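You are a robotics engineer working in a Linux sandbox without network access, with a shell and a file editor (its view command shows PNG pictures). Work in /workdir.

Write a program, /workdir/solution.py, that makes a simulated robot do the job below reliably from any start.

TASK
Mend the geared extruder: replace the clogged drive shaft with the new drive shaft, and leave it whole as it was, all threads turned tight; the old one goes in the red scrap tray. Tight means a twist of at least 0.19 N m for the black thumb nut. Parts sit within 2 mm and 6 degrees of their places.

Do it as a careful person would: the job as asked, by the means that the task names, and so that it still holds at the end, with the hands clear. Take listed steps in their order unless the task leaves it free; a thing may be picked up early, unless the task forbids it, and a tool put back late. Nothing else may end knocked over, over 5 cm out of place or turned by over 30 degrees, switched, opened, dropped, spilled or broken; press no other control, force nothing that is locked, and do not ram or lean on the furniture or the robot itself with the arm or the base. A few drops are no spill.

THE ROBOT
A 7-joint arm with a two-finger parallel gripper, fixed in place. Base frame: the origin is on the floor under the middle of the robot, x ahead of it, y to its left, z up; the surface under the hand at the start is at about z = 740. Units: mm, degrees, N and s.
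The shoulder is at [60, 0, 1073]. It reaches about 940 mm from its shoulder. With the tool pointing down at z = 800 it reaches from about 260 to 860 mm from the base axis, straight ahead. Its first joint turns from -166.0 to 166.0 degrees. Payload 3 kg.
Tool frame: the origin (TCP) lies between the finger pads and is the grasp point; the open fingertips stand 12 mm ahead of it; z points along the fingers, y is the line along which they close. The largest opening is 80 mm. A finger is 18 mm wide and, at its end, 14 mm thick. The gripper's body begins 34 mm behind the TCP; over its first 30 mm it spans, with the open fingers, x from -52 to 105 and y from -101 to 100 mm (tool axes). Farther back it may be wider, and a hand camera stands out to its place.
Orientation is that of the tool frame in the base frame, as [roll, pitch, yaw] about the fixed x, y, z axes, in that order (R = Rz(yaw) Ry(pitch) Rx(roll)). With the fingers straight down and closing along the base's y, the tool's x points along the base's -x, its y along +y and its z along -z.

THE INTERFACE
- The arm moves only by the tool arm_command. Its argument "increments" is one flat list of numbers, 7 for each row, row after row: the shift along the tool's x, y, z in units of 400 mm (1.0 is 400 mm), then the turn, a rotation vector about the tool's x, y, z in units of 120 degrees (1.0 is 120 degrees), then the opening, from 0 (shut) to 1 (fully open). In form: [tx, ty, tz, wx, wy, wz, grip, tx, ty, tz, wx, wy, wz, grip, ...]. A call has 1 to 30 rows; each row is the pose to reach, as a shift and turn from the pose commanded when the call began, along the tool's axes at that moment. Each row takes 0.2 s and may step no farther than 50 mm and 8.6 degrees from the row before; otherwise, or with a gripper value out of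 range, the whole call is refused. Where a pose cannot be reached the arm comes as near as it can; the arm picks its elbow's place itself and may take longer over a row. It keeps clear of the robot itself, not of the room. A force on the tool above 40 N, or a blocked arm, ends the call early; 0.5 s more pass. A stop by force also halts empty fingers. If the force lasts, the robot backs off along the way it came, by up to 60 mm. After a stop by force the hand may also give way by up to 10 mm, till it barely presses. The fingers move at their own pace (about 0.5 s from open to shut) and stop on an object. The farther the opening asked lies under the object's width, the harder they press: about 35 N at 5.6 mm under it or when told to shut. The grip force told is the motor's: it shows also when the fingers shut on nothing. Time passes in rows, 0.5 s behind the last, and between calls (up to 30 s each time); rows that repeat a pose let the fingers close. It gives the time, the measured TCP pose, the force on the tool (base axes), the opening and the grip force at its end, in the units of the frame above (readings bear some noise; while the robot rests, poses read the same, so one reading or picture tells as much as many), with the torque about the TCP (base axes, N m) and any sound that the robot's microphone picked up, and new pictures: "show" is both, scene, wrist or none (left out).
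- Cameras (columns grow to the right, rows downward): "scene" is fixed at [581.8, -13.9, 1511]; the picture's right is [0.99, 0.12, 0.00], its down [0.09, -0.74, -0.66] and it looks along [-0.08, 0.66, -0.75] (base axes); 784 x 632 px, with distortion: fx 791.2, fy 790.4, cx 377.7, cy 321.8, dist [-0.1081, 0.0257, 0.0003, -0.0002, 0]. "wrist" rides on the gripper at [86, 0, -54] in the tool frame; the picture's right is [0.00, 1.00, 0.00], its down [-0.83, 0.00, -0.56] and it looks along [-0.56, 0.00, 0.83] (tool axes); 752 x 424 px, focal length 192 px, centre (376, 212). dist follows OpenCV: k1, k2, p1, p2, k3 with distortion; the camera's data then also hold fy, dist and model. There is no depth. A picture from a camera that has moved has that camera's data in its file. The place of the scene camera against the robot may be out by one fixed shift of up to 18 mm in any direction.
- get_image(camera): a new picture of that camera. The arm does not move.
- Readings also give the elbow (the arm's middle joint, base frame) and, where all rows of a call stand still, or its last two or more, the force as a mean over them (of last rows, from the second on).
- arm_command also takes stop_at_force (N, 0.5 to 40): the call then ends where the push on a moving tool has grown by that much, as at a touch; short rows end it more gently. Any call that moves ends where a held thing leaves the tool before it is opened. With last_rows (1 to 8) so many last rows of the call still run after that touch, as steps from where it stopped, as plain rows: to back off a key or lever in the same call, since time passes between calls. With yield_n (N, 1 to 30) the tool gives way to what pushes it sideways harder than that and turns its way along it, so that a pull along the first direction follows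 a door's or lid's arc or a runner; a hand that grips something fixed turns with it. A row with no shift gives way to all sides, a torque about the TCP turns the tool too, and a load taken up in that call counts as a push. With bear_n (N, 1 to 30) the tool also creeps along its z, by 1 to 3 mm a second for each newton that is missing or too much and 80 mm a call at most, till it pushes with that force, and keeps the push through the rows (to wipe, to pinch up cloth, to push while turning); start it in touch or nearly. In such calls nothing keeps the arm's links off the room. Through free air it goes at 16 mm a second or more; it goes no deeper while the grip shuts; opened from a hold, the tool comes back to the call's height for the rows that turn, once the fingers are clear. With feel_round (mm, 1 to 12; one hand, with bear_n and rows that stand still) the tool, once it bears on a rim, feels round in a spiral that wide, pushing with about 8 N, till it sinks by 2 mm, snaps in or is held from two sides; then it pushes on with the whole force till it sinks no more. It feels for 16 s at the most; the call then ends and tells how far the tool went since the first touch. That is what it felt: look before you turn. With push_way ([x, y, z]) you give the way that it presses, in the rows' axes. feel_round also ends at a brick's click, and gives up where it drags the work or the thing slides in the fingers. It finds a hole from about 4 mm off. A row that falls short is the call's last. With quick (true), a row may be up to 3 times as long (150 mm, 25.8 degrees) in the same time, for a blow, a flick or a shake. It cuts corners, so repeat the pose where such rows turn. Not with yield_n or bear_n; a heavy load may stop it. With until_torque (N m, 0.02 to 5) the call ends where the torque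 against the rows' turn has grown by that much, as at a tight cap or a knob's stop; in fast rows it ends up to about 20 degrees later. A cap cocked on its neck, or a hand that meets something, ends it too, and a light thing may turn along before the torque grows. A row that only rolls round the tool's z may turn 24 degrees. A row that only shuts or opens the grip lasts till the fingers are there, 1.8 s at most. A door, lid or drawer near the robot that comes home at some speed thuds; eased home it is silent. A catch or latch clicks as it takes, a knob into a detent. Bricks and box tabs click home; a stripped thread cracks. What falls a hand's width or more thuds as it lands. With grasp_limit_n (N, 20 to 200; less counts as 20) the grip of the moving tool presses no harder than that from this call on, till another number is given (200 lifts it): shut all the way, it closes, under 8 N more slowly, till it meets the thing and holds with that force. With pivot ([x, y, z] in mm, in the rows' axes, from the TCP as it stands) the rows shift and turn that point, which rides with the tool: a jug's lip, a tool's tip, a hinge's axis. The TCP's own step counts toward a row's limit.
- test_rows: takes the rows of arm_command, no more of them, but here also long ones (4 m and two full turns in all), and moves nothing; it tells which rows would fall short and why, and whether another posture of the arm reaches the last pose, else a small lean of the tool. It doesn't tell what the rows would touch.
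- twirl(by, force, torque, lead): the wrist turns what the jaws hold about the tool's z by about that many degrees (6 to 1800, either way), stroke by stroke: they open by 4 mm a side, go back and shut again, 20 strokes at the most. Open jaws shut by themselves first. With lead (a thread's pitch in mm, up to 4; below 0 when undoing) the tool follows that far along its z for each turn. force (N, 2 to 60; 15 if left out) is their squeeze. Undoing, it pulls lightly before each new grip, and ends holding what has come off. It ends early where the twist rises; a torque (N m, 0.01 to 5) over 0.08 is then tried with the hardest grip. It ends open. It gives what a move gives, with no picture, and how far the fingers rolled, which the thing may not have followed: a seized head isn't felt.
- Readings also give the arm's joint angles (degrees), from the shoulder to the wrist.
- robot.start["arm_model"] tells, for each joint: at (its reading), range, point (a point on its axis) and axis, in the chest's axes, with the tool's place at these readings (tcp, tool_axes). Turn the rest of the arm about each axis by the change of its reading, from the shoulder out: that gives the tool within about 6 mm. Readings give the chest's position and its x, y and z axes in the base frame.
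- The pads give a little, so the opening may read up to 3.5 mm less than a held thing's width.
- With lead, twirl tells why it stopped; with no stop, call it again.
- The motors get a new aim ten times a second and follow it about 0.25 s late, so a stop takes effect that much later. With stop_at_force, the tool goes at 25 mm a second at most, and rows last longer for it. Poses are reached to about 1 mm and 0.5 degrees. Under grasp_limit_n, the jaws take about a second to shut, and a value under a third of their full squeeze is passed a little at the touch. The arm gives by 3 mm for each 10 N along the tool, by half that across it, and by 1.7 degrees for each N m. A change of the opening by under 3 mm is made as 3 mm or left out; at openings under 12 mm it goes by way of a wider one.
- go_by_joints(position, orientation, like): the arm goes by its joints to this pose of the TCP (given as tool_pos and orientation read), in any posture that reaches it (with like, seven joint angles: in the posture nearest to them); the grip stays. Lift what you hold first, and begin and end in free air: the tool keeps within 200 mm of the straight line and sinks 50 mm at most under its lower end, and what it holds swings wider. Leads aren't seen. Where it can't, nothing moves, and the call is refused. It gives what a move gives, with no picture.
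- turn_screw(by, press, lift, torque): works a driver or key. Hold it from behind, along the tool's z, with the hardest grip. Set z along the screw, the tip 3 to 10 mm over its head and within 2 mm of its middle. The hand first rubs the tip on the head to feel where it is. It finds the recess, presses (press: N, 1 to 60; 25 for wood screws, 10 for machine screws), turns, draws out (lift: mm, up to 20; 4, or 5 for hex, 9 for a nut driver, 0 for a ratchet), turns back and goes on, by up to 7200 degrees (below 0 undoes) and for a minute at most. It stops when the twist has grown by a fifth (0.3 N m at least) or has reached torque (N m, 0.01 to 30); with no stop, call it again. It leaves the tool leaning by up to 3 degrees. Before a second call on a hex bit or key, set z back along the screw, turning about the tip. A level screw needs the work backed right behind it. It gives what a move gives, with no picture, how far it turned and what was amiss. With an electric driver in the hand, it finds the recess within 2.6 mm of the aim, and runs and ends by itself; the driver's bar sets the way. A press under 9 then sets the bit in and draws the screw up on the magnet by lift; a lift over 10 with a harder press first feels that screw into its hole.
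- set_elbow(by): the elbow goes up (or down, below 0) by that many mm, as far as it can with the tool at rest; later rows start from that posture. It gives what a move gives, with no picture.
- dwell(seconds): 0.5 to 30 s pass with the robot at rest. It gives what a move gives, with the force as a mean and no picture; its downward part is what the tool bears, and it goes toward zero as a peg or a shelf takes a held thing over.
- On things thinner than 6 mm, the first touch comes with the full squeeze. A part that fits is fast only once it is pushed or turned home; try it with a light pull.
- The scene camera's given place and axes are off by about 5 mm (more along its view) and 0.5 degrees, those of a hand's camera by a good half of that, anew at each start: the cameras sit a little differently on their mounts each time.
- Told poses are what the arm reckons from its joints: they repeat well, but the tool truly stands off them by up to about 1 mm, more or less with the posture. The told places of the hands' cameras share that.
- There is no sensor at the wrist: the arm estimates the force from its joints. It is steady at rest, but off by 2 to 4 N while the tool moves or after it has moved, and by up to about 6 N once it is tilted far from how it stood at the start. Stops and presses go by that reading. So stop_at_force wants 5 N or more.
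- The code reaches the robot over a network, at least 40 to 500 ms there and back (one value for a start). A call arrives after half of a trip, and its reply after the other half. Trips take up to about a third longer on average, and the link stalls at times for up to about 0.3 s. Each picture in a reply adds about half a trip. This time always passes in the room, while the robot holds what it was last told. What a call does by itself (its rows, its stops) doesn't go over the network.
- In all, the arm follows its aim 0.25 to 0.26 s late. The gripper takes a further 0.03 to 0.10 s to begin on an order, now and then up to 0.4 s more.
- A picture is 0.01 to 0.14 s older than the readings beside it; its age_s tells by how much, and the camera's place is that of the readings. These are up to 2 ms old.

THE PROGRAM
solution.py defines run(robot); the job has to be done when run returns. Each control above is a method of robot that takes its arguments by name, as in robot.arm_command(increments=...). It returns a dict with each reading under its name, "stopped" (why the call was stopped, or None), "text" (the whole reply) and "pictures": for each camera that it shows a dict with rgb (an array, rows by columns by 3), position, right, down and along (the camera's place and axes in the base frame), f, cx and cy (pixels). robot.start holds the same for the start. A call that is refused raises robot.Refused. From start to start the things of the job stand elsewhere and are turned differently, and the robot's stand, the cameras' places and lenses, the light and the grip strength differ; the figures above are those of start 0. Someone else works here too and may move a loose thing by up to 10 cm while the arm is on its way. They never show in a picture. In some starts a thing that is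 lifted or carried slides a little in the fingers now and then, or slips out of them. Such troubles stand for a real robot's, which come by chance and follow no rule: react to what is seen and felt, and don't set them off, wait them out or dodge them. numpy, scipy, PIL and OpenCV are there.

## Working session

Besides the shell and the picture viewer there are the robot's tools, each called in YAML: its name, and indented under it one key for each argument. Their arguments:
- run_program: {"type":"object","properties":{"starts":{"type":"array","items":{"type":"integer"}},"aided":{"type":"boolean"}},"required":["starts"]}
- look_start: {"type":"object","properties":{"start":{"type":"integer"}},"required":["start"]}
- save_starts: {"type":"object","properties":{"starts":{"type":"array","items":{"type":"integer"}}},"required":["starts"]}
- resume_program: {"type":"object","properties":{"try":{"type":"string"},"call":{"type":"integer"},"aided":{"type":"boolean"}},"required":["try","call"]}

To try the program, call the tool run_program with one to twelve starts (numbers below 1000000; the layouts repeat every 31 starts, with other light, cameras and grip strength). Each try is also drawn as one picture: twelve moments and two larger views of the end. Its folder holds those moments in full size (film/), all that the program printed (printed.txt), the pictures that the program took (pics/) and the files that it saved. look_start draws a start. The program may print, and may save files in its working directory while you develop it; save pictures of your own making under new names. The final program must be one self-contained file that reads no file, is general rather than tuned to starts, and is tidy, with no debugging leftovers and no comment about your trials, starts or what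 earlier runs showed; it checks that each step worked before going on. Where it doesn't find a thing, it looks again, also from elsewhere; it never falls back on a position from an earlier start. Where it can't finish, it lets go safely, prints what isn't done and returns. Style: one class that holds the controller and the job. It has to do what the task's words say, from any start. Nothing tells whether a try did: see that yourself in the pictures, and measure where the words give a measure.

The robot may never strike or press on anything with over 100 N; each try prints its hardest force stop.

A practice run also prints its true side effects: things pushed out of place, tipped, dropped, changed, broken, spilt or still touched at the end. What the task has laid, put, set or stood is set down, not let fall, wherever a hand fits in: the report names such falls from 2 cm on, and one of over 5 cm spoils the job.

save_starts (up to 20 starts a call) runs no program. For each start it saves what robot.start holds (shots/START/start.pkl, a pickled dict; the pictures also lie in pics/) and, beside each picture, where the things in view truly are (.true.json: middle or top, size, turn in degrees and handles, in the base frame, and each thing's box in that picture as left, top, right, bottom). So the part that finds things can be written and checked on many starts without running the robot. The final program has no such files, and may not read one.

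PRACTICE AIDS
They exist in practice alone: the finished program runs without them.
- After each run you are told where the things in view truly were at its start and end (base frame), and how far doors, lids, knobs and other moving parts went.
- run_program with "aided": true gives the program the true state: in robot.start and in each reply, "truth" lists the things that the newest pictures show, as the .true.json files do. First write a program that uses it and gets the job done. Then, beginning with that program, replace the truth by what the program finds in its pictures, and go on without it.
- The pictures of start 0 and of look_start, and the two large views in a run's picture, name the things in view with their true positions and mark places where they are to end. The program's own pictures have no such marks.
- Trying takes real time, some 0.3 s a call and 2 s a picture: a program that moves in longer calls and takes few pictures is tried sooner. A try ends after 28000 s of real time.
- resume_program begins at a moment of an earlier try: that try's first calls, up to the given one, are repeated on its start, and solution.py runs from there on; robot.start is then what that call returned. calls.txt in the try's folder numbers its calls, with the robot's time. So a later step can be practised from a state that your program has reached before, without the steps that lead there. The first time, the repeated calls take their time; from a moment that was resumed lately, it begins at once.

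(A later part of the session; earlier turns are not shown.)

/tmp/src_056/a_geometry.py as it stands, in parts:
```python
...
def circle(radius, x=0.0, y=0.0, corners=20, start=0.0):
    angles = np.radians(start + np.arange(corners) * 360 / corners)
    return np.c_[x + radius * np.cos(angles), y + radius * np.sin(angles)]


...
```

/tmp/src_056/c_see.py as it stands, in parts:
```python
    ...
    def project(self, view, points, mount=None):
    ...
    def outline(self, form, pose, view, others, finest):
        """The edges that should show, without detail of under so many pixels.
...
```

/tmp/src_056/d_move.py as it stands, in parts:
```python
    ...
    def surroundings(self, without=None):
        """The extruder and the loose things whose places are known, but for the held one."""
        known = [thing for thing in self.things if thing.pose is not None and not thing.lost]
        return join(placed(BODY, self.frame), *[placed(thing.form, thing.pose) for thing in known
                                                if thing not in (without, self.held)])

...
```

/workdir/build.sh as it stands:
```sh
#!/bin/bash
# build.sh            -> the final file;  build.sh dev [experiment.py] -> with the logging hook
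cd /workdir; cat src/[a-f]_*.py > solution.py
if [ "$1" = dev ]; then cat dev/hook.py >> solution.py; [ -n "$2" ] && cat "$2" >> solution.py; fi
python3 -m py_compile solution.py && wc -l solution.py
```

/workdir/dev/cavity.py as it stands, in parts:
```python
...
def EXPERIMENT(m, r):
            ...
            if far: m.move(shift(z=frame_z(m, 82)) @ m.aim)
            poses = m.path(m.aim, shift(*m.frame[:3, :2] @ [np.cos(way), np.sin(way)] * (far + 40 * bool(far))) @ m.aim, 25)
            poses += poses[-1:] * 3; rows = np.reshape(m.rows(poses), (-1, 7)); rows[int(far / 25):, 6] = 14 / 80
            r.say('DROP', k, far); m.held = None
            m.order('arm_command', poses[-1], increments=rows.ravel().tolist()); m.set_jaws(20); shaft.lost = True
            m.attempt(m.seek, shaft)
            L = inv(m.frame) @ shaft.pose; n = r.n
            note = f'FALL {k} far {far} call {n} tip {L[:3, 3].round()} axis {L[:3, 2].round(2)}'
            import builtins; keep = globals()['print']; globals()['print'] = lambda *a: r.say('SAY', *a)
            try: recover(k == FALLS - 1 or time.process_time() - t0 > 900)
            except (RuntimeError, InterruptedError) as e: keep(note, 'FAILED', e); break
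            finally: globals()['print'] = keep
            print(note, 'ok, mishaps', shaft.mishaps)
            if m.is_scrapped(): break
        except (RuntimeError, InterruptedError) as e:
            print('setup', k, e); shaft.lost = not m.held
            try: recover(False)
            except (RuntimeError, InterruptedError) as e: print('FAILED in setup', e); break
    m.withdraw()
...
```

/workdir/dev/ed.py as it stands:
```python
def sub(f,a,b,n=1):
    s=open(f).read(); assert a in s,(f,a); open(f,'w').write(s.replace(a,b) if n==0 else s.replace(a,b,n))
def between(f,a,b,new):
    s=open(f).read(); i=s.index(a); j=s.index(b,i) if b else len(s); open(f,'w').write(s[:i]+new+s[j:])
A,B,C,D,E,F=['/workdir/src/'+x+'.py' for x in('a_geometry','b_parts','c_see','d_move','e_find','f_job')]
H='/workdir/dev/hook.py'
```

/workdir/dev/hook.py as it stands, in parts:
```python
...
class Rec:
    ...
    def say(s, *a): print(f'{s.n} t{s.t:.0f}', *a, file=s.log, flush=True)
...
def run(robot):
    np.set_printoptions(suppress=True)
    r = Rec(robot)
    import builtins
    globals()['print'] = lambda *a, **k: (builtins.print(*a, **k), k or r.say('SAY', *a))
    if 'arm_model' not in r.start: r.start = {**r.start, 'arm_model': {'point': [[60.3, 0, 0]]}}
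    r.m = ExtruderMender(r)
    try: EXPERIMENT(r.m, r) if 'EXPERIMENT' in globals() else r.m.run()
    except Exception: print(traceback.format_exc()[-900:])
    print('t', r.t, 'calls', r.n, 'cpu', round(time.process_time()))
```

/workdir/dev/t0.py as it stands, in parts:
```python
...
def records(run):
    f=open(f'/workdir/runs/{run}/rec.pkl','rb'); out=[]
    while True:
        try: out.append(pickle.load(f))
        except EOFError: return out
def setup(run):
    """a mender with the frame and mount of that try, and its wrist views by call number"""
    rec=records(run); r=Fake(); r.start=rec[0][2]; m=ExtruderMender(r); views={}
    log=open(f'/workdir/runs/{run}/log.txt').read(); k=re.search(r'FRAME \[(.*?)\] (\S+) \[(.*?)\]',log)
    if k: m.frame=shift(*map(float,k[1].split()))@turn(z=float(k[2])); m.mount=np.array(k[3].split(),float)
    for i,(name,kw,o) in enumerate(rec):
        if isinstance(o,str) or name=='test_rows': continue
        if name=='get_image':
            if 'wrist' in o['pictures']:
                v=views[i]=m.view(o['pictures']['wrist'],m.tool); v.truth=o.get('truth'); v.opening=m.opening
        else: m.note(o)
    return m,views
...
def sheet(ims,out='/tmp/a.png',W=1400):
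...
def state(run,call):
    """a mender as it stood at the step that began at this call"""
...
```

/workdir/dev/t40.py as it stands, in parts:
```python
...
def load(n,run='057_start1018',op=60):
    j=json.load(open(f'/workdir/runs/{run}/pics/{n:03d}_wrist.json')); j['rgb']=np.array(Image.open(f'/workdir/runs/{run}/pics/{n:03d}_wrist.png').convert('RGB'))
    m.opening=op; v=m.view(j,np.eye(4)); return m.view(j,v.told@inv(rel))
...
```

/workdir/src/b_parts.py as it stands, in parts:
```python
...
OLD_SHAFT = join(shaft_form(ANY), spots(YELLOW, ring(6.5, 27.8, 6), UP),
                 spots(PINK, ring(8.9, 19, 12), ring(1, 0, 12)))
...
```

run_program:
  starts: [1018,1001,1002,1004,1005,1007]
  aided: true

```text
start 1018: the program ran to its end; ended at 643 s after 160 calls; force stops 0; side effects: ex shaft worn was dropped, not set down; picture: runs/059_start1018/film.png
truly, at the start (base frame, mm): idler bearing middle [0.0, 718.0, 775.0], turned 0.0 degrees; new drive shaft middle [121.0, 674.0, 775.0], turned -22.0 degrees; green bearing cover middle [0.0, 740.0, 791.0], turned 0.0 degrees; small white gear middle [0.0, 781.0, 807.0], turned 90.0 degrees; big white gear middle [0.0, 740.0, 808.0], turned 0.0 degrees; black thumb nut middle [-62.0, 740.0, 803.0], turned 0.0 degrees; black thumb nut middle [62.0, 740.0, 803.0], turned 0.0 degrees; clogged drive shaft middle [0.0, 740.0, 790.0], turned 0.0 degrees; red scrap tray top [205.0, 755.0, 744.0], turned 0.0 degrees
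truly, at the end (base frame, mm): idler bearing middle [0.0, 718.0, 775.0], turned 0.0 degrees; new drive shaft middle [121.0, 674.0, 775.0], turned -22.0 degrees; green bearing cover middle [1.0, 605.0, 745.0], turned 0.0 degrees; small white gear middle [0.0, 781.0, 807.0], turned 90.0 degrees; big white gear middle [1.0, 531.0, 752.0], turned 0.0 degrees; black thumb nut middle [-138.0, 635.0, 747.0], turned -98.0 degrees; black thumb nut middle [161.0, 619.0, 747.0], turned 158.0 degrees; clogged drive shaft middle [-32.0, 739.0, 783.0], turned 70.0 degrees; red scrap tray top [205.0, 755.0, 744.0], turned 0.0 degrees; orange shaft holder middle [-170.0, 755.0, 747.0], turned 0.0 degrees; red scrap tray middle [205.0, 755.0, 754.0], turned 0.0 degrees; leaflet middle [7.0, 1011.0, 873.0], turned 5.0 degrees; narrow terminal block middle [-326.0, 740.0, 754.0], turned 0.0 degrees; wide terminal block middle [-360.0, 740.0, 754.0], turned 0.0 degrees; white thumb nut middle [-345.0, 835.0, 747.0], turned 0.0 degrees; white plug holder middle [-380.0, 740.0, 745.0], turned 0.0 degrees
truly, parts that move: brown pizza box inner wall turns from 90 (shut) to 0 (open) degrees: 0 at the start, 0 to 0 on the way, 0 at the end; brown pizza box wall top turns from 90 (shut) to 0 (open) degrees: -0 at the start, -0 to -0 on the way, -0 at the end; brown pizza box right front ear turns from 90 (shut) to 0 (open) degrees: -0 at the start, -0 to -0 on the way, -0 at the end; brown pizza box left front ear turns from 90 (shut) to 0 (open) degrees: -0 at the start, -0 to -0 on the way, -0 at the end; brown pizza box front wall turns from 90 (shut) to 0 (open) degrees: -0 at the start, -0 to -0 on the way, -0 at the end
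setup 0 the clogged drive shaft slipped out of the fingers
Mishap: the clogged drive shaft slipped out of the fingers.
n EXPERIMENT
    try: recover(k == FALLS - 1 or time.process_time() - t0 > 900)
         ~~~~~~~^^^^^^^^^^^^^^^^^^^^^^^^^^^^^^^^^^^^^^^^^^^^^^^^^^
  File "solution.py", line 1437, in recover
    elif m.held or m.is_askew(shaft): m.attempt(m.park, shaft)
                                      ~~~~~~~~~^^^^^^^^^^^^^^^
  File "solution.py", line 1405, in carry2
    s.robot.say('STEP', d.__name__, p.name); pickle.dump((s.robot.n, p.name, s.frame, s.grip, s.width, s.held and s.held.name, [(t.pose, t.lost, t.home) for t in s.things]), open('state.pkl', 'ab')); return carry(s, d, p)
    ~~~~~~~~~~~^^^^^^^^^^^^^^^^^^^^^^^^^^^^
  File "solution.py", line 1369, in say
    def say(s, *a): print(f'{s.n} t{s.t:.0f}', *a, file=s.log, flush=True)
                    ~~~~~^^^^^^^^^^^^^^^^^^^^^^^^^^^^^^^^^^^^^^^^^^^^^^^^^
TypeError: EXPERIMENT.<locals>.<lambda>() got an unexpected keyword argument 'file'

t 643.0 calls 160 cpu 109

start 1001: the program ran to its end; ended at 507 s after 100 calls; force stops 0; side effects: none; picture: runs/059_start1001/film.png
truly, at the start (base frame, mm): idler bearing middle [100.0, 668.0, 775.0], turned 0.0 degrees; new drive shaft middle [-118.0, 764.0, 775.0], turned -94.0 degrees; green bearing cover middle [100.0, 690.0, 791.0], turned 0.0 degrees; small white gear middle [100.0, 731.0, 807.0], turned 90.0 degrees; big white gear middle [100.0, 690.0, 808.0], turned 0.0 degrees; black thumb nut middle [38.0, 690.0, 803.0], turned 0.0 degrees; black thumb nut middle [162.0, 690.0, 803.0], turned 0.0 degrees; clogged drive shaft middle [100.0, 690.0, 790.0], turned 0.0 degrees; red scrap tray top [305.0, 705.0, 744.0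], turned 0.0 degrees; orange shaft holder middle [-70.0, 705.0, 747.0], turned 0.0 degrees
truly, at the end (base frame, mm): idler bearing middle [100.0, 668.0, 775.0], turned 0.0 degrees; new drive shaft middle [-118.0, 764.0, 775.0], turned -94.0 degrees; green bearing cover middle [99.0, 556.0, 745.0], turned 0.0 degrees; small white gear middle [100.0, 731.0, 807.0], turned 90.0 degrees; big white gear middle [99.0, 481.0, 752.0], turned 0.0 degrees; black thumb nut middle [-40.0, 586.0, 747.0], turned -170.0 degrees; black thumb nut middle [241.0, 586.0, 747.0], turned -170.0 degrees; clogged drive shaft middle [141.0, 751.0, 757.0], turned -23.0 degrees; red scrap tray top [305.0, 705.0, 744.0], turned 0.0 degrees; orange shaft holder middle [-70.0, 705.0, 747.0], turned 0.0 degrees; red scrap tray middle [305.0, 705.0, 754.0], turned 0.0 degrees; leaflet middle [-3.0, 981.0, 873.0], turned -5.0 degrees; narrow terminal block middle [-226.0, 690.0, 754.0], turned 0.0 degrees; wide terminal block middle [-260.0, 690.0, 754.0], turned 0.0 degrees; white thumb nut middle [-245.0, 785.0, 747.0], turned 0.0 degrees; white plug holder middle [-280.0, 690.0, 745.0], turned 0.0 degrees
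truly, parts that move: brown pizza box inner wall turns from 90 (shut) to 0 (open) degrees: 0 at the start, 0 to 0 on the way, 0 at the end; brown pizza box wall top turns from 90 (shut) to 0 (open) degrees: -0 at the start, -0 to -0 on the way, -0 at the end; brown pizza box left front ear turns from 90 (shut) to 0 (open) degrees: -0 at the start, -0 to -0 on the way, -0 at the end; brown pizza box front wall turns from 90 (shut) to 0 (open) degrees: -0 at the start, -0 to -0 on the way, -0 at the end
n EXPERIMENT
    try: recover(k == FALLS - 1 or time.process_time() - t0 > 900)
         ~~~~~~~^^^^^^^^^^^^^^^^^^^^^^^^^^^^^^^^^^^^^^^^^^^^^^^^^^
  File "solution.py", line 1437, in recover
    elif m.held or m.is_askew(shaft): m.attempt(m.park, shaft)
                                      ~~~~~~~~~^^^^^^^^^^^^^^^
  File "solution.py", line 1405, in carry2
    s.robot.say('STEP', d.__name__, p.name); pickle.dump((s.robot.n, p.name, s.frame, s.grip, s.width, s.held and s.held.name, [(t.pose, t.lost, t.home) for t in s.things]), open('state.pkl', 'ab')); return carry(s, d, p)
    ~~~~~~~~~~~^^^^^^^^^^^^^^^^^^^^^^^^^^^^
  File "solution.py", line 1369, in say
    def say(s, *a): print(f'{s.n} t{s.t:.0f}', *a, file=s.log, flush=True)
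                    ~~~~~^^^^^^^^^^^^^^^^^^^^^^^^^^^^^^^^^^^^^^^^^^^^^^^^^
TypeError: EXPERIMENT.<locals>.<lambda>() got an unexpected keyword argument 'file'

t 507.0 calls 100 cpu 52

start 1002: the program ran to its end; ended at 588 s after 105 calls; force stops 0; side effects: ex shaft worn was dropped, not set down; picture: runs/059_start1002/film.png
truly, at the start (base frame, mm): idler bearing middle [508.0, 578.0, 775.0], turned -45.0 degrees; new drive shaft middle [361.0, 603.0, 775.0], turned -103.0 degrees; green bearing cover middle [523.0, 594.0, 791.0], turned -45.0 degrees; small white gear middle [552.0, 623.0, 807.0], turned 45.0 degrees; big white gear middle [523.0, 594.0, 808.0], turned -45.0 degrees; black thumb nut middle [479.0, 638.0, 803.0], turned -45.0 degrees; black thumb nut middle [567.0, 550.0, 803.0], turned -45.0 degrees; clogged drive shaft middle [523.0, 594.0, 790.0], turned -45.0 degrees; red scrap tray top [679.0, 460.0, 744.0], turned -45.0 degrees
truly, at the end (base frame, mm): idler bearing middle [508.0, 578.0, 775.0], turned -45.0 degrees; new drive shaft middle [361.0, 603.0, 775.0], turned -103.0 degrees; green bearing cover middle [474.0, 432.0, 745.0], turned -135.0 degrees; small white gear middle [552.0, 623.0, 807.0], turned 45.0 degrees; big white gear middle [404.0, 473.0, 752.0], turned -45.0 degrees; black thumb nut middle [300.0, 625.0, 747.0], turned -86.0 degrees; black thumb nut middle [548.0, 421.0, 747.0], turned 134.0 degrees; clogged drive shaft middle [508.0, 440.0, 759.0], turned 162.0 degrees; red scrap tray top [679.0, 460.0, 744.0], turned -45.0 degrees; orange shaft holder middle [414.0, 725.0, 747.0], turned -45.0 degrees; red scrap tray middle [679.0, 460.0, 754.0], turned -45.0 degrees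; leaflet middle [717.0, 760.0, 873.0], turned -39.0 degrees; narrow terminal block middle [293.0, 824.0, 754.0], turned -45.0 degrees; wide terminal block middle [269.0, 849.0, 754.0], turned -45.0 degrees; white thumb nut middle [346.0, 905.0, 747.0], turned -45.0 degrees; white plug holder middle [255.0, 863.0, 745.0], turned -45.0 degrees
truly, parts that move: brown pizza box inner wall turns from 90 (shut) to 0 (open) degrees: 0 at the start, 0 to 0 on the way, 0 at the end; brown pizza box wall top turns from 90 (shut) to 0 (open) degrees: -0 at the start, -0 to -0 on the way, -0 at the end; brown pizza box left front ear turns from 90 (shut) to 0 (open) degrees: -0 at the start, -0 to -0 on the way, -0 at the end; brown pizza box front wall turns from 90 (shut) to 0 (open) degrees: -0 at the start, -0 to -0 on the way, -0 at the end
Mishap: the big gear slipped out of the fingers.
n EXPERIMENT
    try: recover(k == FALLS - 1 or time.process_time() - t0 > 900)
         ~~~~~~~^^^^^^^^^^^^^^^^^^^^^^^^^^^^^^^^^^^^^^^^^^^^^^^^^^
  File "solution.py", line 1437, in recover
    elif m.held or m.is_askew(shaft): m.attempt(m.park, shaft)
                                      ~~~~~~~~~^^^^^^^^^^^^^^^
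  File "solution.py", line 1405, in carry2
    s.robot.say('STEP', d.__name__, p.name); pickle.dump((s.robot.n, p.name, s.frame, s.grip, s.width, s.held and s.held.name, [(t.pose, t.lost, t.home) for t in s.things]), open('state.pkl', 'ab')); return carry(s, d, p)
    ~~~~~~~~~~~^^^^^^^^^^^^^^^^^^^^^^^^^^^^
  File "solution.py", line 1369, in say
    def say(s, *a): print(f'{s.n} t{s.t:.0f}', *a, file=s.log, flush=True)
                    ~~~~~^^^^^^^^^^^^^^^^^^^^^^^^^^^^^^^^^^^^^^^^^^^^^^^^^
TypeError: EXPERIMENT.<locals>.<lambda>() got an unexpected keyword argument 'file'

t 587.4 calls 105 cpu 85

start 1004: the program ran to its end; ended at 612 s after 128 calls; force stops 0; side effects: none; picture: runs/059_start1004/film.png
truly, at the start (base frame, mm): idler bearing middle [508.0, 437.0, 775.0], turned -45.0 degrees; new drive shaft middle [542.0, 635.0, 775.0], turned -129.0 degrees; green bearing cover middle [523.0, 453.0, 791.0], turned -45.0 degrees; small white gear middle [552.0, 481.0, 807.0], turned 45.0 degrees; big white gear middle [523.0, 453.0, 808.0], turned -45.0 degrees; black thumb nut middle [479.0, 496.0, 803.0], turned -45.0 degrees; black thumb nut middle [567.0, 409.0, 803.0], turned -45.0 degrees; clogged drive shaft middle [523.0, 453.0, 790.0], turned -45.0 degrees; red scrap tray top [605.0, 549.0, 744.0], turned -146.0 degrees; brown pizza box inner wall middle [735.0, 128.0, 741.0], turned to 0.0 degrees (shut 90.0, open 0.0)
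truly, at the end (base frame, mm): idler bearing middle [507.0, 437.0, 775.0], turned -42.0 degrees; new drive shaft middle [542.0, 635.0, 775.0], turned -129.0 degrees; green bearing cover middle [428.0, 357.0, 745.0], turned -45.0 degrees; small white gear middle [552.0, 481.0, 807.0], turned 45.0 degrees; big white gear middle [375.0, 304.0, 752.0], turned -44.0 degrees; black thumb nut middle [351.0, 479.0, 747.0], turned 134.0 degrees; black thumb nut middle [549.0, 280.0, 747.0], turned 156.0 degrees; clogged drive shaft middle [516.0, 486.0, 775.0], turned 7.0 degrees; red scrap tray top [605.0, 549.0, 744.0], turned -146.0 degrees; red scrap tray middle [605.0, 549.0, 754.0], turned -146.0 degrees; orange shaft holder middle [414.0, 583.0, 747.0], turned -45.0 degrees; leaflet middle [694.0, 713.0, 873.0], turned -48.0 degrees; narrow terminal block middle [293.0, 683.0, 754.0], turned -45.0 degrees; white thumb nut middle [346.0, 764.0, 747.0], turned -45.0 degrees; wide terminal block middle [269.0, 707.0, 754.0], turned -45.0 degrees; white plug holder middle [255.0, 721.0, 745.0], turned -45.0 degrees
truly, parts that move: brown pizza box inner wall turns from 90 (shut) to 0 (open) degrees: 0 at the start, 0 to 0 on the way, 0 at the end; brown pizza box wall top turns from 90 (shut) to 0 (open) degrees: -0 at the start, -0 to -0 on the way, -0 at the end; brown pizza box right front ear turns from 90 (shut) to 0 (open) degrees: -0 at the start, -0 to -0 on the way, -0 at the end; brown pizza box left front ear turns from 90 (shut) to 0 (open) degrees: -0 at the start, -0 to -0 on the way, -0 at the end; brown pizza box front wall turns from 90 (shut) to 0 (open) degrees: -0 at the start, -0 to -0 on the way, -0 at the end
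FALL 0 far 0 call 111 tip [ 0.  0. 16.] axis [0. 0. 1.] ok, mishaps 0
n EXPERIMENT
    try: recover(k == FALLS - 1 or time.process_time() - t0 > 900)
         ~~~~~~~^^^^^^^^^^^^^^^^^^^^^^^^^^^^^^^^^^^^^^^^^^^^^^^^^^
  File "solution.py", line 1437, in recover
    elif m.held or m.is_askew(shaft): m.attempt(m.park, shaft)
                                      ~~~~~~~~~^^^^^^^^^^^^^^^
  File "solution.py", line 1405, in carry2
    s.robot.say('STEP', d.__name__, p.name); pickle.dump((s.robot.n, p.name, s.frame, s.grip, s.width, s.held and s.held.name, [(t.pose, t.lost, t.home) for t in s.things]), open('state.pkl', 'ab')); return carry(s, d, p)
    ~~~~~~~~~~~^^^^^^^^^^^^^^^^^^^^^^^^^^^^
  File "solution.py", line 1369, in say
    def say(s, *a): print(f'{s.n} t{s.t:.0f}', *a, file=s.log, flush=True)
                    ~~~~~^^^^^^^^^^^^^^^^^^^^^^^^^^^^^^^^^^^^^^^^^^^^^^^^^
TypeError: EXPERIMENT.<locals>.<lambda>() got an unexpected keyword argument 'file'

t 611.3 calls 128 cpu 100

start 1005: the program ran to its end; ended at 645 s after 123 calls; force stops 0; side effects: ex shaft worn was dropped, not set down; picture: runs/059_start1005/film.png
truly, at the start (base frame, mm): idler bearing middle [50.0, 618.0, 775.0], turned 0.0 degrees; new drive shaft middle [55.0, 803.0, 775.0], turned 23.0 degrees; green bearing cover middle [50.0, 640.0, 791.0], turned 0.0 degrees; small white gear middle [50.0, 681.0, 807.0], turned 90.0 degrees; big white gear middle [50.0, 640.0, 808.0], turned 0.0 degrees; black thumb nut middle [-12.0, 640.0, 803.0], turned 0.0 degrees; black thumb nut middle [112.0, 640.0, 803.0], turned 0.0 degrees; clogged drive shaft middle [50.0, 640.0, 790.0], turned 0.0 degrees; red scrap tray top [255.0, 655.0, 744.0], turned 0.0 degrees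; narrow terminal block middle [-276.0, 640.0, 754.0], turned 0.0 degrees; wide terminal block middle [-310.0, 640.0, 754.0], turned 0.0 degrees; orange shaft holder middle [-120.0, 655.0, 747.0], turned 0.0 degrees; blue fuse middle [-348.0, 640.0, 753.0], turned 0.0 degrees; white plug holder middle [-330.0, 640.0, 745.0], turned 0.0 degrees; red fuse middle [-384.0, 640.0, 753.0], turned 0.0 degrees
truly, at the end (base frame, mm): idler bearing middle [50.0, 618.0, 775.0], turned 0.0 degrees; new drive shaft middle [55.0, 803.0, 775.0], turned 23.0 degrees; green bearing cover middle [51.0, 502.0, 745.0], turned 0.0 degrees; small white gear middle [50.0, 681.0, 807.0], turned 90.0 degrees; big white gear middle [51.0, 432.0, 752.0], turned 0.0 degrees; black thumb nut middle [-89.0, 534.0, 747.0], turned -177.0 degrees; black thumb nut middle [191.0, 537.0, 747.0], turned 21.0 degrees; clogged drive shaft middle [174.0, 820.0, 749.0], turned -123.0 degrees; red scrap tray top [255.0, 655.0, 744.0], turned 0.0 degrees; orange shaft holder middle [-120.0, 655.0, 747.0], turned 0.0 degrees; red scrap tray middle [255.0, 655.0, 754.0], turned 0.0 degrees; narrow terminal block middle [-276.0, 640.0, 754.0], turned 0.0 degrees; wide terminal block middle [-310.0, 640.0, 754.0], turned 0.0 degrees; leaflet middle [19.0, 945.0, 873.0], turned -4.0 degrees; brown pizza box inner wall middle [430.0, 560.0, 741.0], turned to 0.0 degrees (shut 90.0, open 0.0); white plug holder middle [-330.0, 640.0, 745.0], turned 0.0 degrees
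truly, parts that move: brown pizza box inner wall turns from 90 (shut) to 0 (open) degrees: 0 at the start, 0 to 0 on the way, 0 at the end; brown pizza box wall top turns from 90 (shut) to 0 (open) degrees: -0 at the start, -0 to -0 on the way, -0 at the end; brown pizza box left front ear turns from 90 (shut) to 0 (open) degrees: -0 at the start, -0 to -0 on the way, -0 at the end; brown pizza box front wall turns from 90 (shut) to 0 (open) degrees: -0 at the start, -0 to -0 on the way, -0 at the end
n EXPERIMENT
    try: recover(k == FALLS - 1 or time.process_time() - t0 > 900)
         ~~~~~~~^^^^^^^^^^^^^^^^^^^^^^^^^^^^^^^^^^^^^^^^^^^^^^^^^^
  File "solution.py", line 1437, in recover
    elif m.held or m.is_askew(shaft): m.attempt(m.park, shaft)
                                      ~~~~~~~~~^^^^^^^^^^^^^^^
  File "solution.py", line 1405, in carry2
    s.robot.say('STEP', d.__name__, p.name); pickle.dump((s.robot.n, p.name, s.frame, s.grip, s.width, s.held and s.held.name, [(t.pose, t.lost, t.home) for t in s.things]), open('state.pkl', 'ab')); return carry(s, d, p)
    ~~~~~~~~~~~^^^^^^^^^^^^^^^^^^^^^^^^^^^^
  File "solution.py", line 1369, in say
    def say(s, *a): print(f'{s.n} t{s.t:.0f}', *a, file=s.log, flush=True)
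                    ~~~~~^^^^^^^^^^^^^^^^^^^^^^^^^^^^^^^^^^^^^^^^^^^^^^^^^
TypeError: EXPERIMENT.<locals>.<lambda>() got an unexpected keyword argument 'file'

t 644.2 calls 123 cpu 68

start 1007: the program ran to its end; ended at 534 s after 104 calls; force stops 0; side effects: ex shaft worn was dropped, not set down; picture: runs/059_start1007/film.png
truly, at the start (base frame, mm): idler bearing middle [437.0, 508.0, 775.0], turned -45.0 degrees; new drive shaft middle [253.0, 647.0, 775.0], turned -39.0 degrees; green bearing cover middle [453.0, 523.0, 791.0], turned -45.0 degrees; small white gear middle [481.0, 552.0, 807.0], turned 45.0 degrees; big white gear middle [453.0, 523.0, 808.0], turned -45.0 degrees; black thumb nut middle [409.0, 567.0, 803.0], turned -45.0 degrees; black thumb nut middle [496.0, 479.0, 803.0], turned -45.0 degrees; clogged drive shaft middle [453.0, 523.0, 790.0], turned -45.0 degrees; red scrap tray top [608.0, 389.0, 744.0], turned -45.0 degrees; brown pizza box right front ear middle [628.0, 85.0, 741.0], turned to -0.0 degrees (shut 90.0, open 0.0); brown pizza box inner wall middle [664.0, 198.0, 741.0], turned to 0.0 degrees (shut 90.0, open 0.0); brown pizza box wall top middle [684.0, 179.0, 741.0], turned to -0.0 degrees (shut 90.0, open 0.0); brown pizza box front wall middle [704.0, 159.0, 741.0], turned to -0.0 degrees (shut 90.0, open 0.0); red scrap tray middle [608.0, 389.0, 754.0], turned -45.0 degrees; brown pizza box right side middle [707.0, 5.0, 741.0], turned to 0.0 degrees (shut 90.0, open 0.0); brown pizza box left front ear middle [778.0, 235.0, 741.0], turned to -0.0 degrees (shut 90.0, open 0.0)
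truly, at the end (base frame, mm): idler bearing middle [437.0, 508.0, 775.0], turned -45.0 degrees; new drive shaft middle [253.0, 647.0, 775.0], turned -39.0 degrees; green bearing cover middle [357.0, 428.0, 745.0], turned -45.0 degrees; small white gear middle [481.0, 552.0, 807.0], turned 45.0 degrees; big white gear middle [304.0, 376.0, 752.0], turned -45.0 degrees; black thumb nut middle [280.0, 549.0, 747.0], turned -155.0 degrees; black thumb nut middle [477.0, 350.0, 747.0], turned 145.0 degrees; clogged drive shaft middle [469.0, 585.0, 757.0], turned -51.0 degrees; red scrap tray top [608.0, 389.0, 744.0], turned -45.0 degrees; orange shaft holder middle [343.0, 654.0, 747.0], turned -45.0 degrees; red scrap tray middle [608.0, 389.0, 754.0], turned -45.0 degrees; narrow terminal block middle [222.0, 754.0, 754.0], turned -45.0 degrees; wide terminal block middle [198.0, 778.0, 754.0], turned -45.0 degrees; brown pizza box inner wall middle [664.0, 198.0, 741.0], turned to 0.0 degrees (shut 90.0, open 0.0); leaflet middle [693.0, 721.0, 873.0], turned -38.0 degrees; white plug holder middle [184.0, 792.0, 745.0], turned -45.0 degrees
truly, parts that move: brown pizza box right front ear turns from 90 (shut) to 0 (open) degrees: -0 at the start, -0 to -0 on the way, -0 at the end; brown pizza box inner wall turns from 90 (shut) to 0 (open) degrees: 0 at the start, 0 to 0 on the way, 0 at the end; brown pizza box wall top turns from 90 (shut) to 0 (open) degrees: -0 at the start, -0 to -0 on the way, -0 at the end; brown pizza box front wall turns from 90 (shut) to 0 (open) degrees: -0 at the start, -0 to -0 on the way, -0 at the end; brown pizza box right side turns from 90 (shut) to 0 (open) degrees: 0 at the start, 0 to 0 on the way, 0 at the end; brown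 pizza box left front ear turns from 90 (shut) to 0 (open) degrees: -0 at the start, -0 to -0 on the way, -0 at the end
n EXPERIMENT
    try: recover(k == FALLS - 1 or time.process_time() - t0 > 900)
         ~~~~~~~^^^^^^^^^^^^^^^^^^^^^^^^^^^^^^^^^^^^^^^^^^^^^^^^^^
  File "solution.py", line 1437, in recover
    elif m.held or m.is_askew(shaft): m.attempt(m.park, shaft)
                                      ~~~~~~~~~^^^^^^^^^^^^^^^
  File "solution.py", line 1405, in carry2
    s.robot.say('STEP', d.__name__, p.name); pickle.dump((s.robot.n, p.name, s.frame, s.grip, s.width, s.held and s.held.name, [(t.pose, t.lost, t.home) for t in s.things]), open('state.pkl', 'ab')); return carry(s, d, p)
    ~~~~~~~~~~~^^^^^^^^^^^^^^^^^^^^^^^^^^^^
  File "solution.py", line 1369, in say
    def say(s, *a): print(f'{s.n} t{s.t:.0f}', *a, file=s.log, flush=True)
                    ~~~~~^^^^^^^^^^^^^^^^^^^^^^^^^^^^^^^^^^^^^^^^^^^^^^^^^
TypeError: EXPERIMENT.<locals>.<lambda>() got an unexpected keyword argument 'file'

t 534.0 calls 104 cpu 69
```

```bash
cd /workdir/dev; python3 - <<'E'
from ed import *
sub('cavity.py',"""            import builtins; keep = globals()['print']; globals()['print'] = lambda *a: r.say('SAY', *a)
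""","")
sub('cavity.py',"""keep(note, 'FAILED', e); break
            finally: globals()['print'] = keep
""","""print(note, 'FAILED', e); break
""")
sub(H,"""globals()['print'] = lambda *a, **k: (builtins.print(*a, **k), k or r.say('SAY', *a))""",
"""globals()['print'] = lambda *a, **k: ('EXPERIMENT' in globals() and str(a[0]).startswith('Mishap') or builtins.print(*a, **k), k or r.say('SAY', *a))""")
E
cat > t42.py <<'E'
from t0 import *
def last_seen(run):
    L=open(f'/workdir/runs/{run}/log.txt').read().splitlines()
    return [l for l in L if 'clogged' in l and ('SPOT' in l or 'DROP' in l)][-2:]
for s in (1018,1001,1002,1004,1005,1007):
    run=f'059_start{s}'
    for l in last_seen(run): print(s,re.sub(r'\[(0\.\d+, )+0\.\d+\]',lambda k:str(max(eval(k[0]))),l)[:170])
E
python3 t42.py; cd ..; ./build.sh dev dev/cavity.py
```

```text
1018 160 t643 SPOT clogged drive shaft 0.31 [278.3  84.5   5.1] yaw -163.5 lean 72.3 err [278.7  77.9 -27.4] true yaw 70 tilt 69
1018 160 t643 SPOT_FALLEN clogged drive shaft 0.41 [-1.   9.2 31.5] yaw -177.0 lean 71.0 err [ 0.4 -0.3 -0.3] true yaw 70 tilt 69
1001 100 t507 SPOT clogged drive shaft 0.35 [26.8 30.7 16.8] yaw -44.4 lean 91.8 err [-1.   2.2 -0.5] true yaw -23 tilt 90
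1001 100 t507 SPOT_FALLEN clogged drive shaft 0.37 [15.6 50.1 21.4] yaw -155.4 lean 103.4 err [ 6.8 -1.8 -2.8] true yaw -23 tilt 90
1002 105 t587 SPOT clogged drive shaft 0.3 [ 80.8 -91.8  14.6] yaw 109.9 lean 95.0 err [ 2.6 -0.1 -7.6] true yaw -153 tilt 90
1002 105 t587 SPOT_FALLEN clogged drive shaft 0.59 [ 80.7 -89.2  20.2] yaw 134.4 lean 91.1 err [-1.6 -0.3  0.4] true yaw -153 tilt 90
1004 128 t611 SPOT clogged drive shaft 0.31 [281.7 -26.9   2.7] yaw 179.7 lean 74.2 err [277.9 -43.4 -23.2] true yaw 52 tilt 90
1004 128 t611 SPOT_FALLEN clogged drive shaft 0.5 [-0.9 -2.4 35.8] yaw -40.1 lean 92.0 err [ 1.1  0.7 -0.7] true yaw 52 tilt 90
1005 123 t644 SPOT clogged drive shaft 0.36 [148.6 179.1   1.6] yaw -172.5 lean 75.8 err [-8.7 -7.7  1.1] true yaw -123 tilt 90
1005 123 t644 SPOT_FALLEN clogged drive shaft 0.16 [-142.7  -12.6   40.3] yaw -64.8 lean 89.6 err [-235.  -203.6   31.7] true yaw -123 tilt 90
1007 104 t534 SPOT clogged drive shaft 0.34 [-43.2  28.5   8.7] yaw 65.8 lean 85.7 err [-0.7  6.7 -5.5] true yaw -6 tilt 90
1007 104 t534 SPOT_FALLEN clogged drive shaft 0.35 [-19.6  56.5   8.7] yaw -119.7 lean 56.9 err [ -0.9 -23.6  10.8] true yaw -6 tilt 90
1465 solution.py
```

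```bash
cd /workdir/dev; cat > t43.py <<'E'
from t0 import *
def crop(m,v,p,pose=None,half=45,scale=4,form=OLD_SHAFT):
    c=m.project(v,np.array([p]))[0]; lo=np.clip(c.astype(int)-half,0,v.size-2*half); hi=lo+2*half
    im=cv2.resize((255*(v.rgb[lo[1]:hi[1],lo[0]:hi[0]].clip(0,255)/255)**.6).astype('u1'),None,fx=scale,fy=scale,interpolation=cv2.INTER_CUBIC)
    if pose is not None:
        for q in (m.project(v,m.outline(form,pose,v,m.surroundings(m.old).solids,2)[0])-lo+.5)*scale-.5: cv2.circle(im,tuple(np.rint(q).astype(int)),1,(0,255,0),-1)
    return im
def true_centre(v,key='clogged'):
    t=[t for t in v.truth if key in t['name']]; return t[0] if t else None
if __name__=='__main__':
  ims=[]
  for s,n in ((1001,100),(1005,123),(1007,104)):
    run=f'059_start{s}'; rec=records(run)
    f=open(f'/workdir/runs/{run}/state.pkl','rb'); S=[]
    while True:
        try: S.append(pickle.load(f))
        except EOFError: break
    m,V,part=state(run,S[-1][0]); ks=sorted(V)[-3:]
    t=next(true_centre(V[k]) for k in ks if true_centre(V[k])); print(s,ks,t)
    ims+=[crop(m,V[k],t['centre']) for k in ks]
  sheet(ims,'/workdir/pics/a.png',1080)
E
python3 t43.py
```

```text
1001 [96, 98, 100] {'name': 'clogged drive shaft', 'centre': [141.0, 751.0, 757.0], 'size': [18.0, 18.0, 69.0], 'yaw': -23.0, 'tilt': 90, 'foot_top_z': [747.0, 767.0]}
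1005 [119, 121, 123] {'name': 'clogged drive shaft', 'centre': [174.0, 820.0, 749.0], 'size': [18.0, 18.0, 69.0], 'yaw': -123.0, 'tilt': 90, 'foot_top_z': [737.0, 761.0]}
1007 [100, 102, 104] {'name': 'clogged drive shaft', 'centre': [469.0, 585.0, 757.0], 'size': [18.0, 18.0, 69.0], 'yaw': -51.0, 'tilt': 90, 'foot_top_z': [745.0, 769.0]}
```

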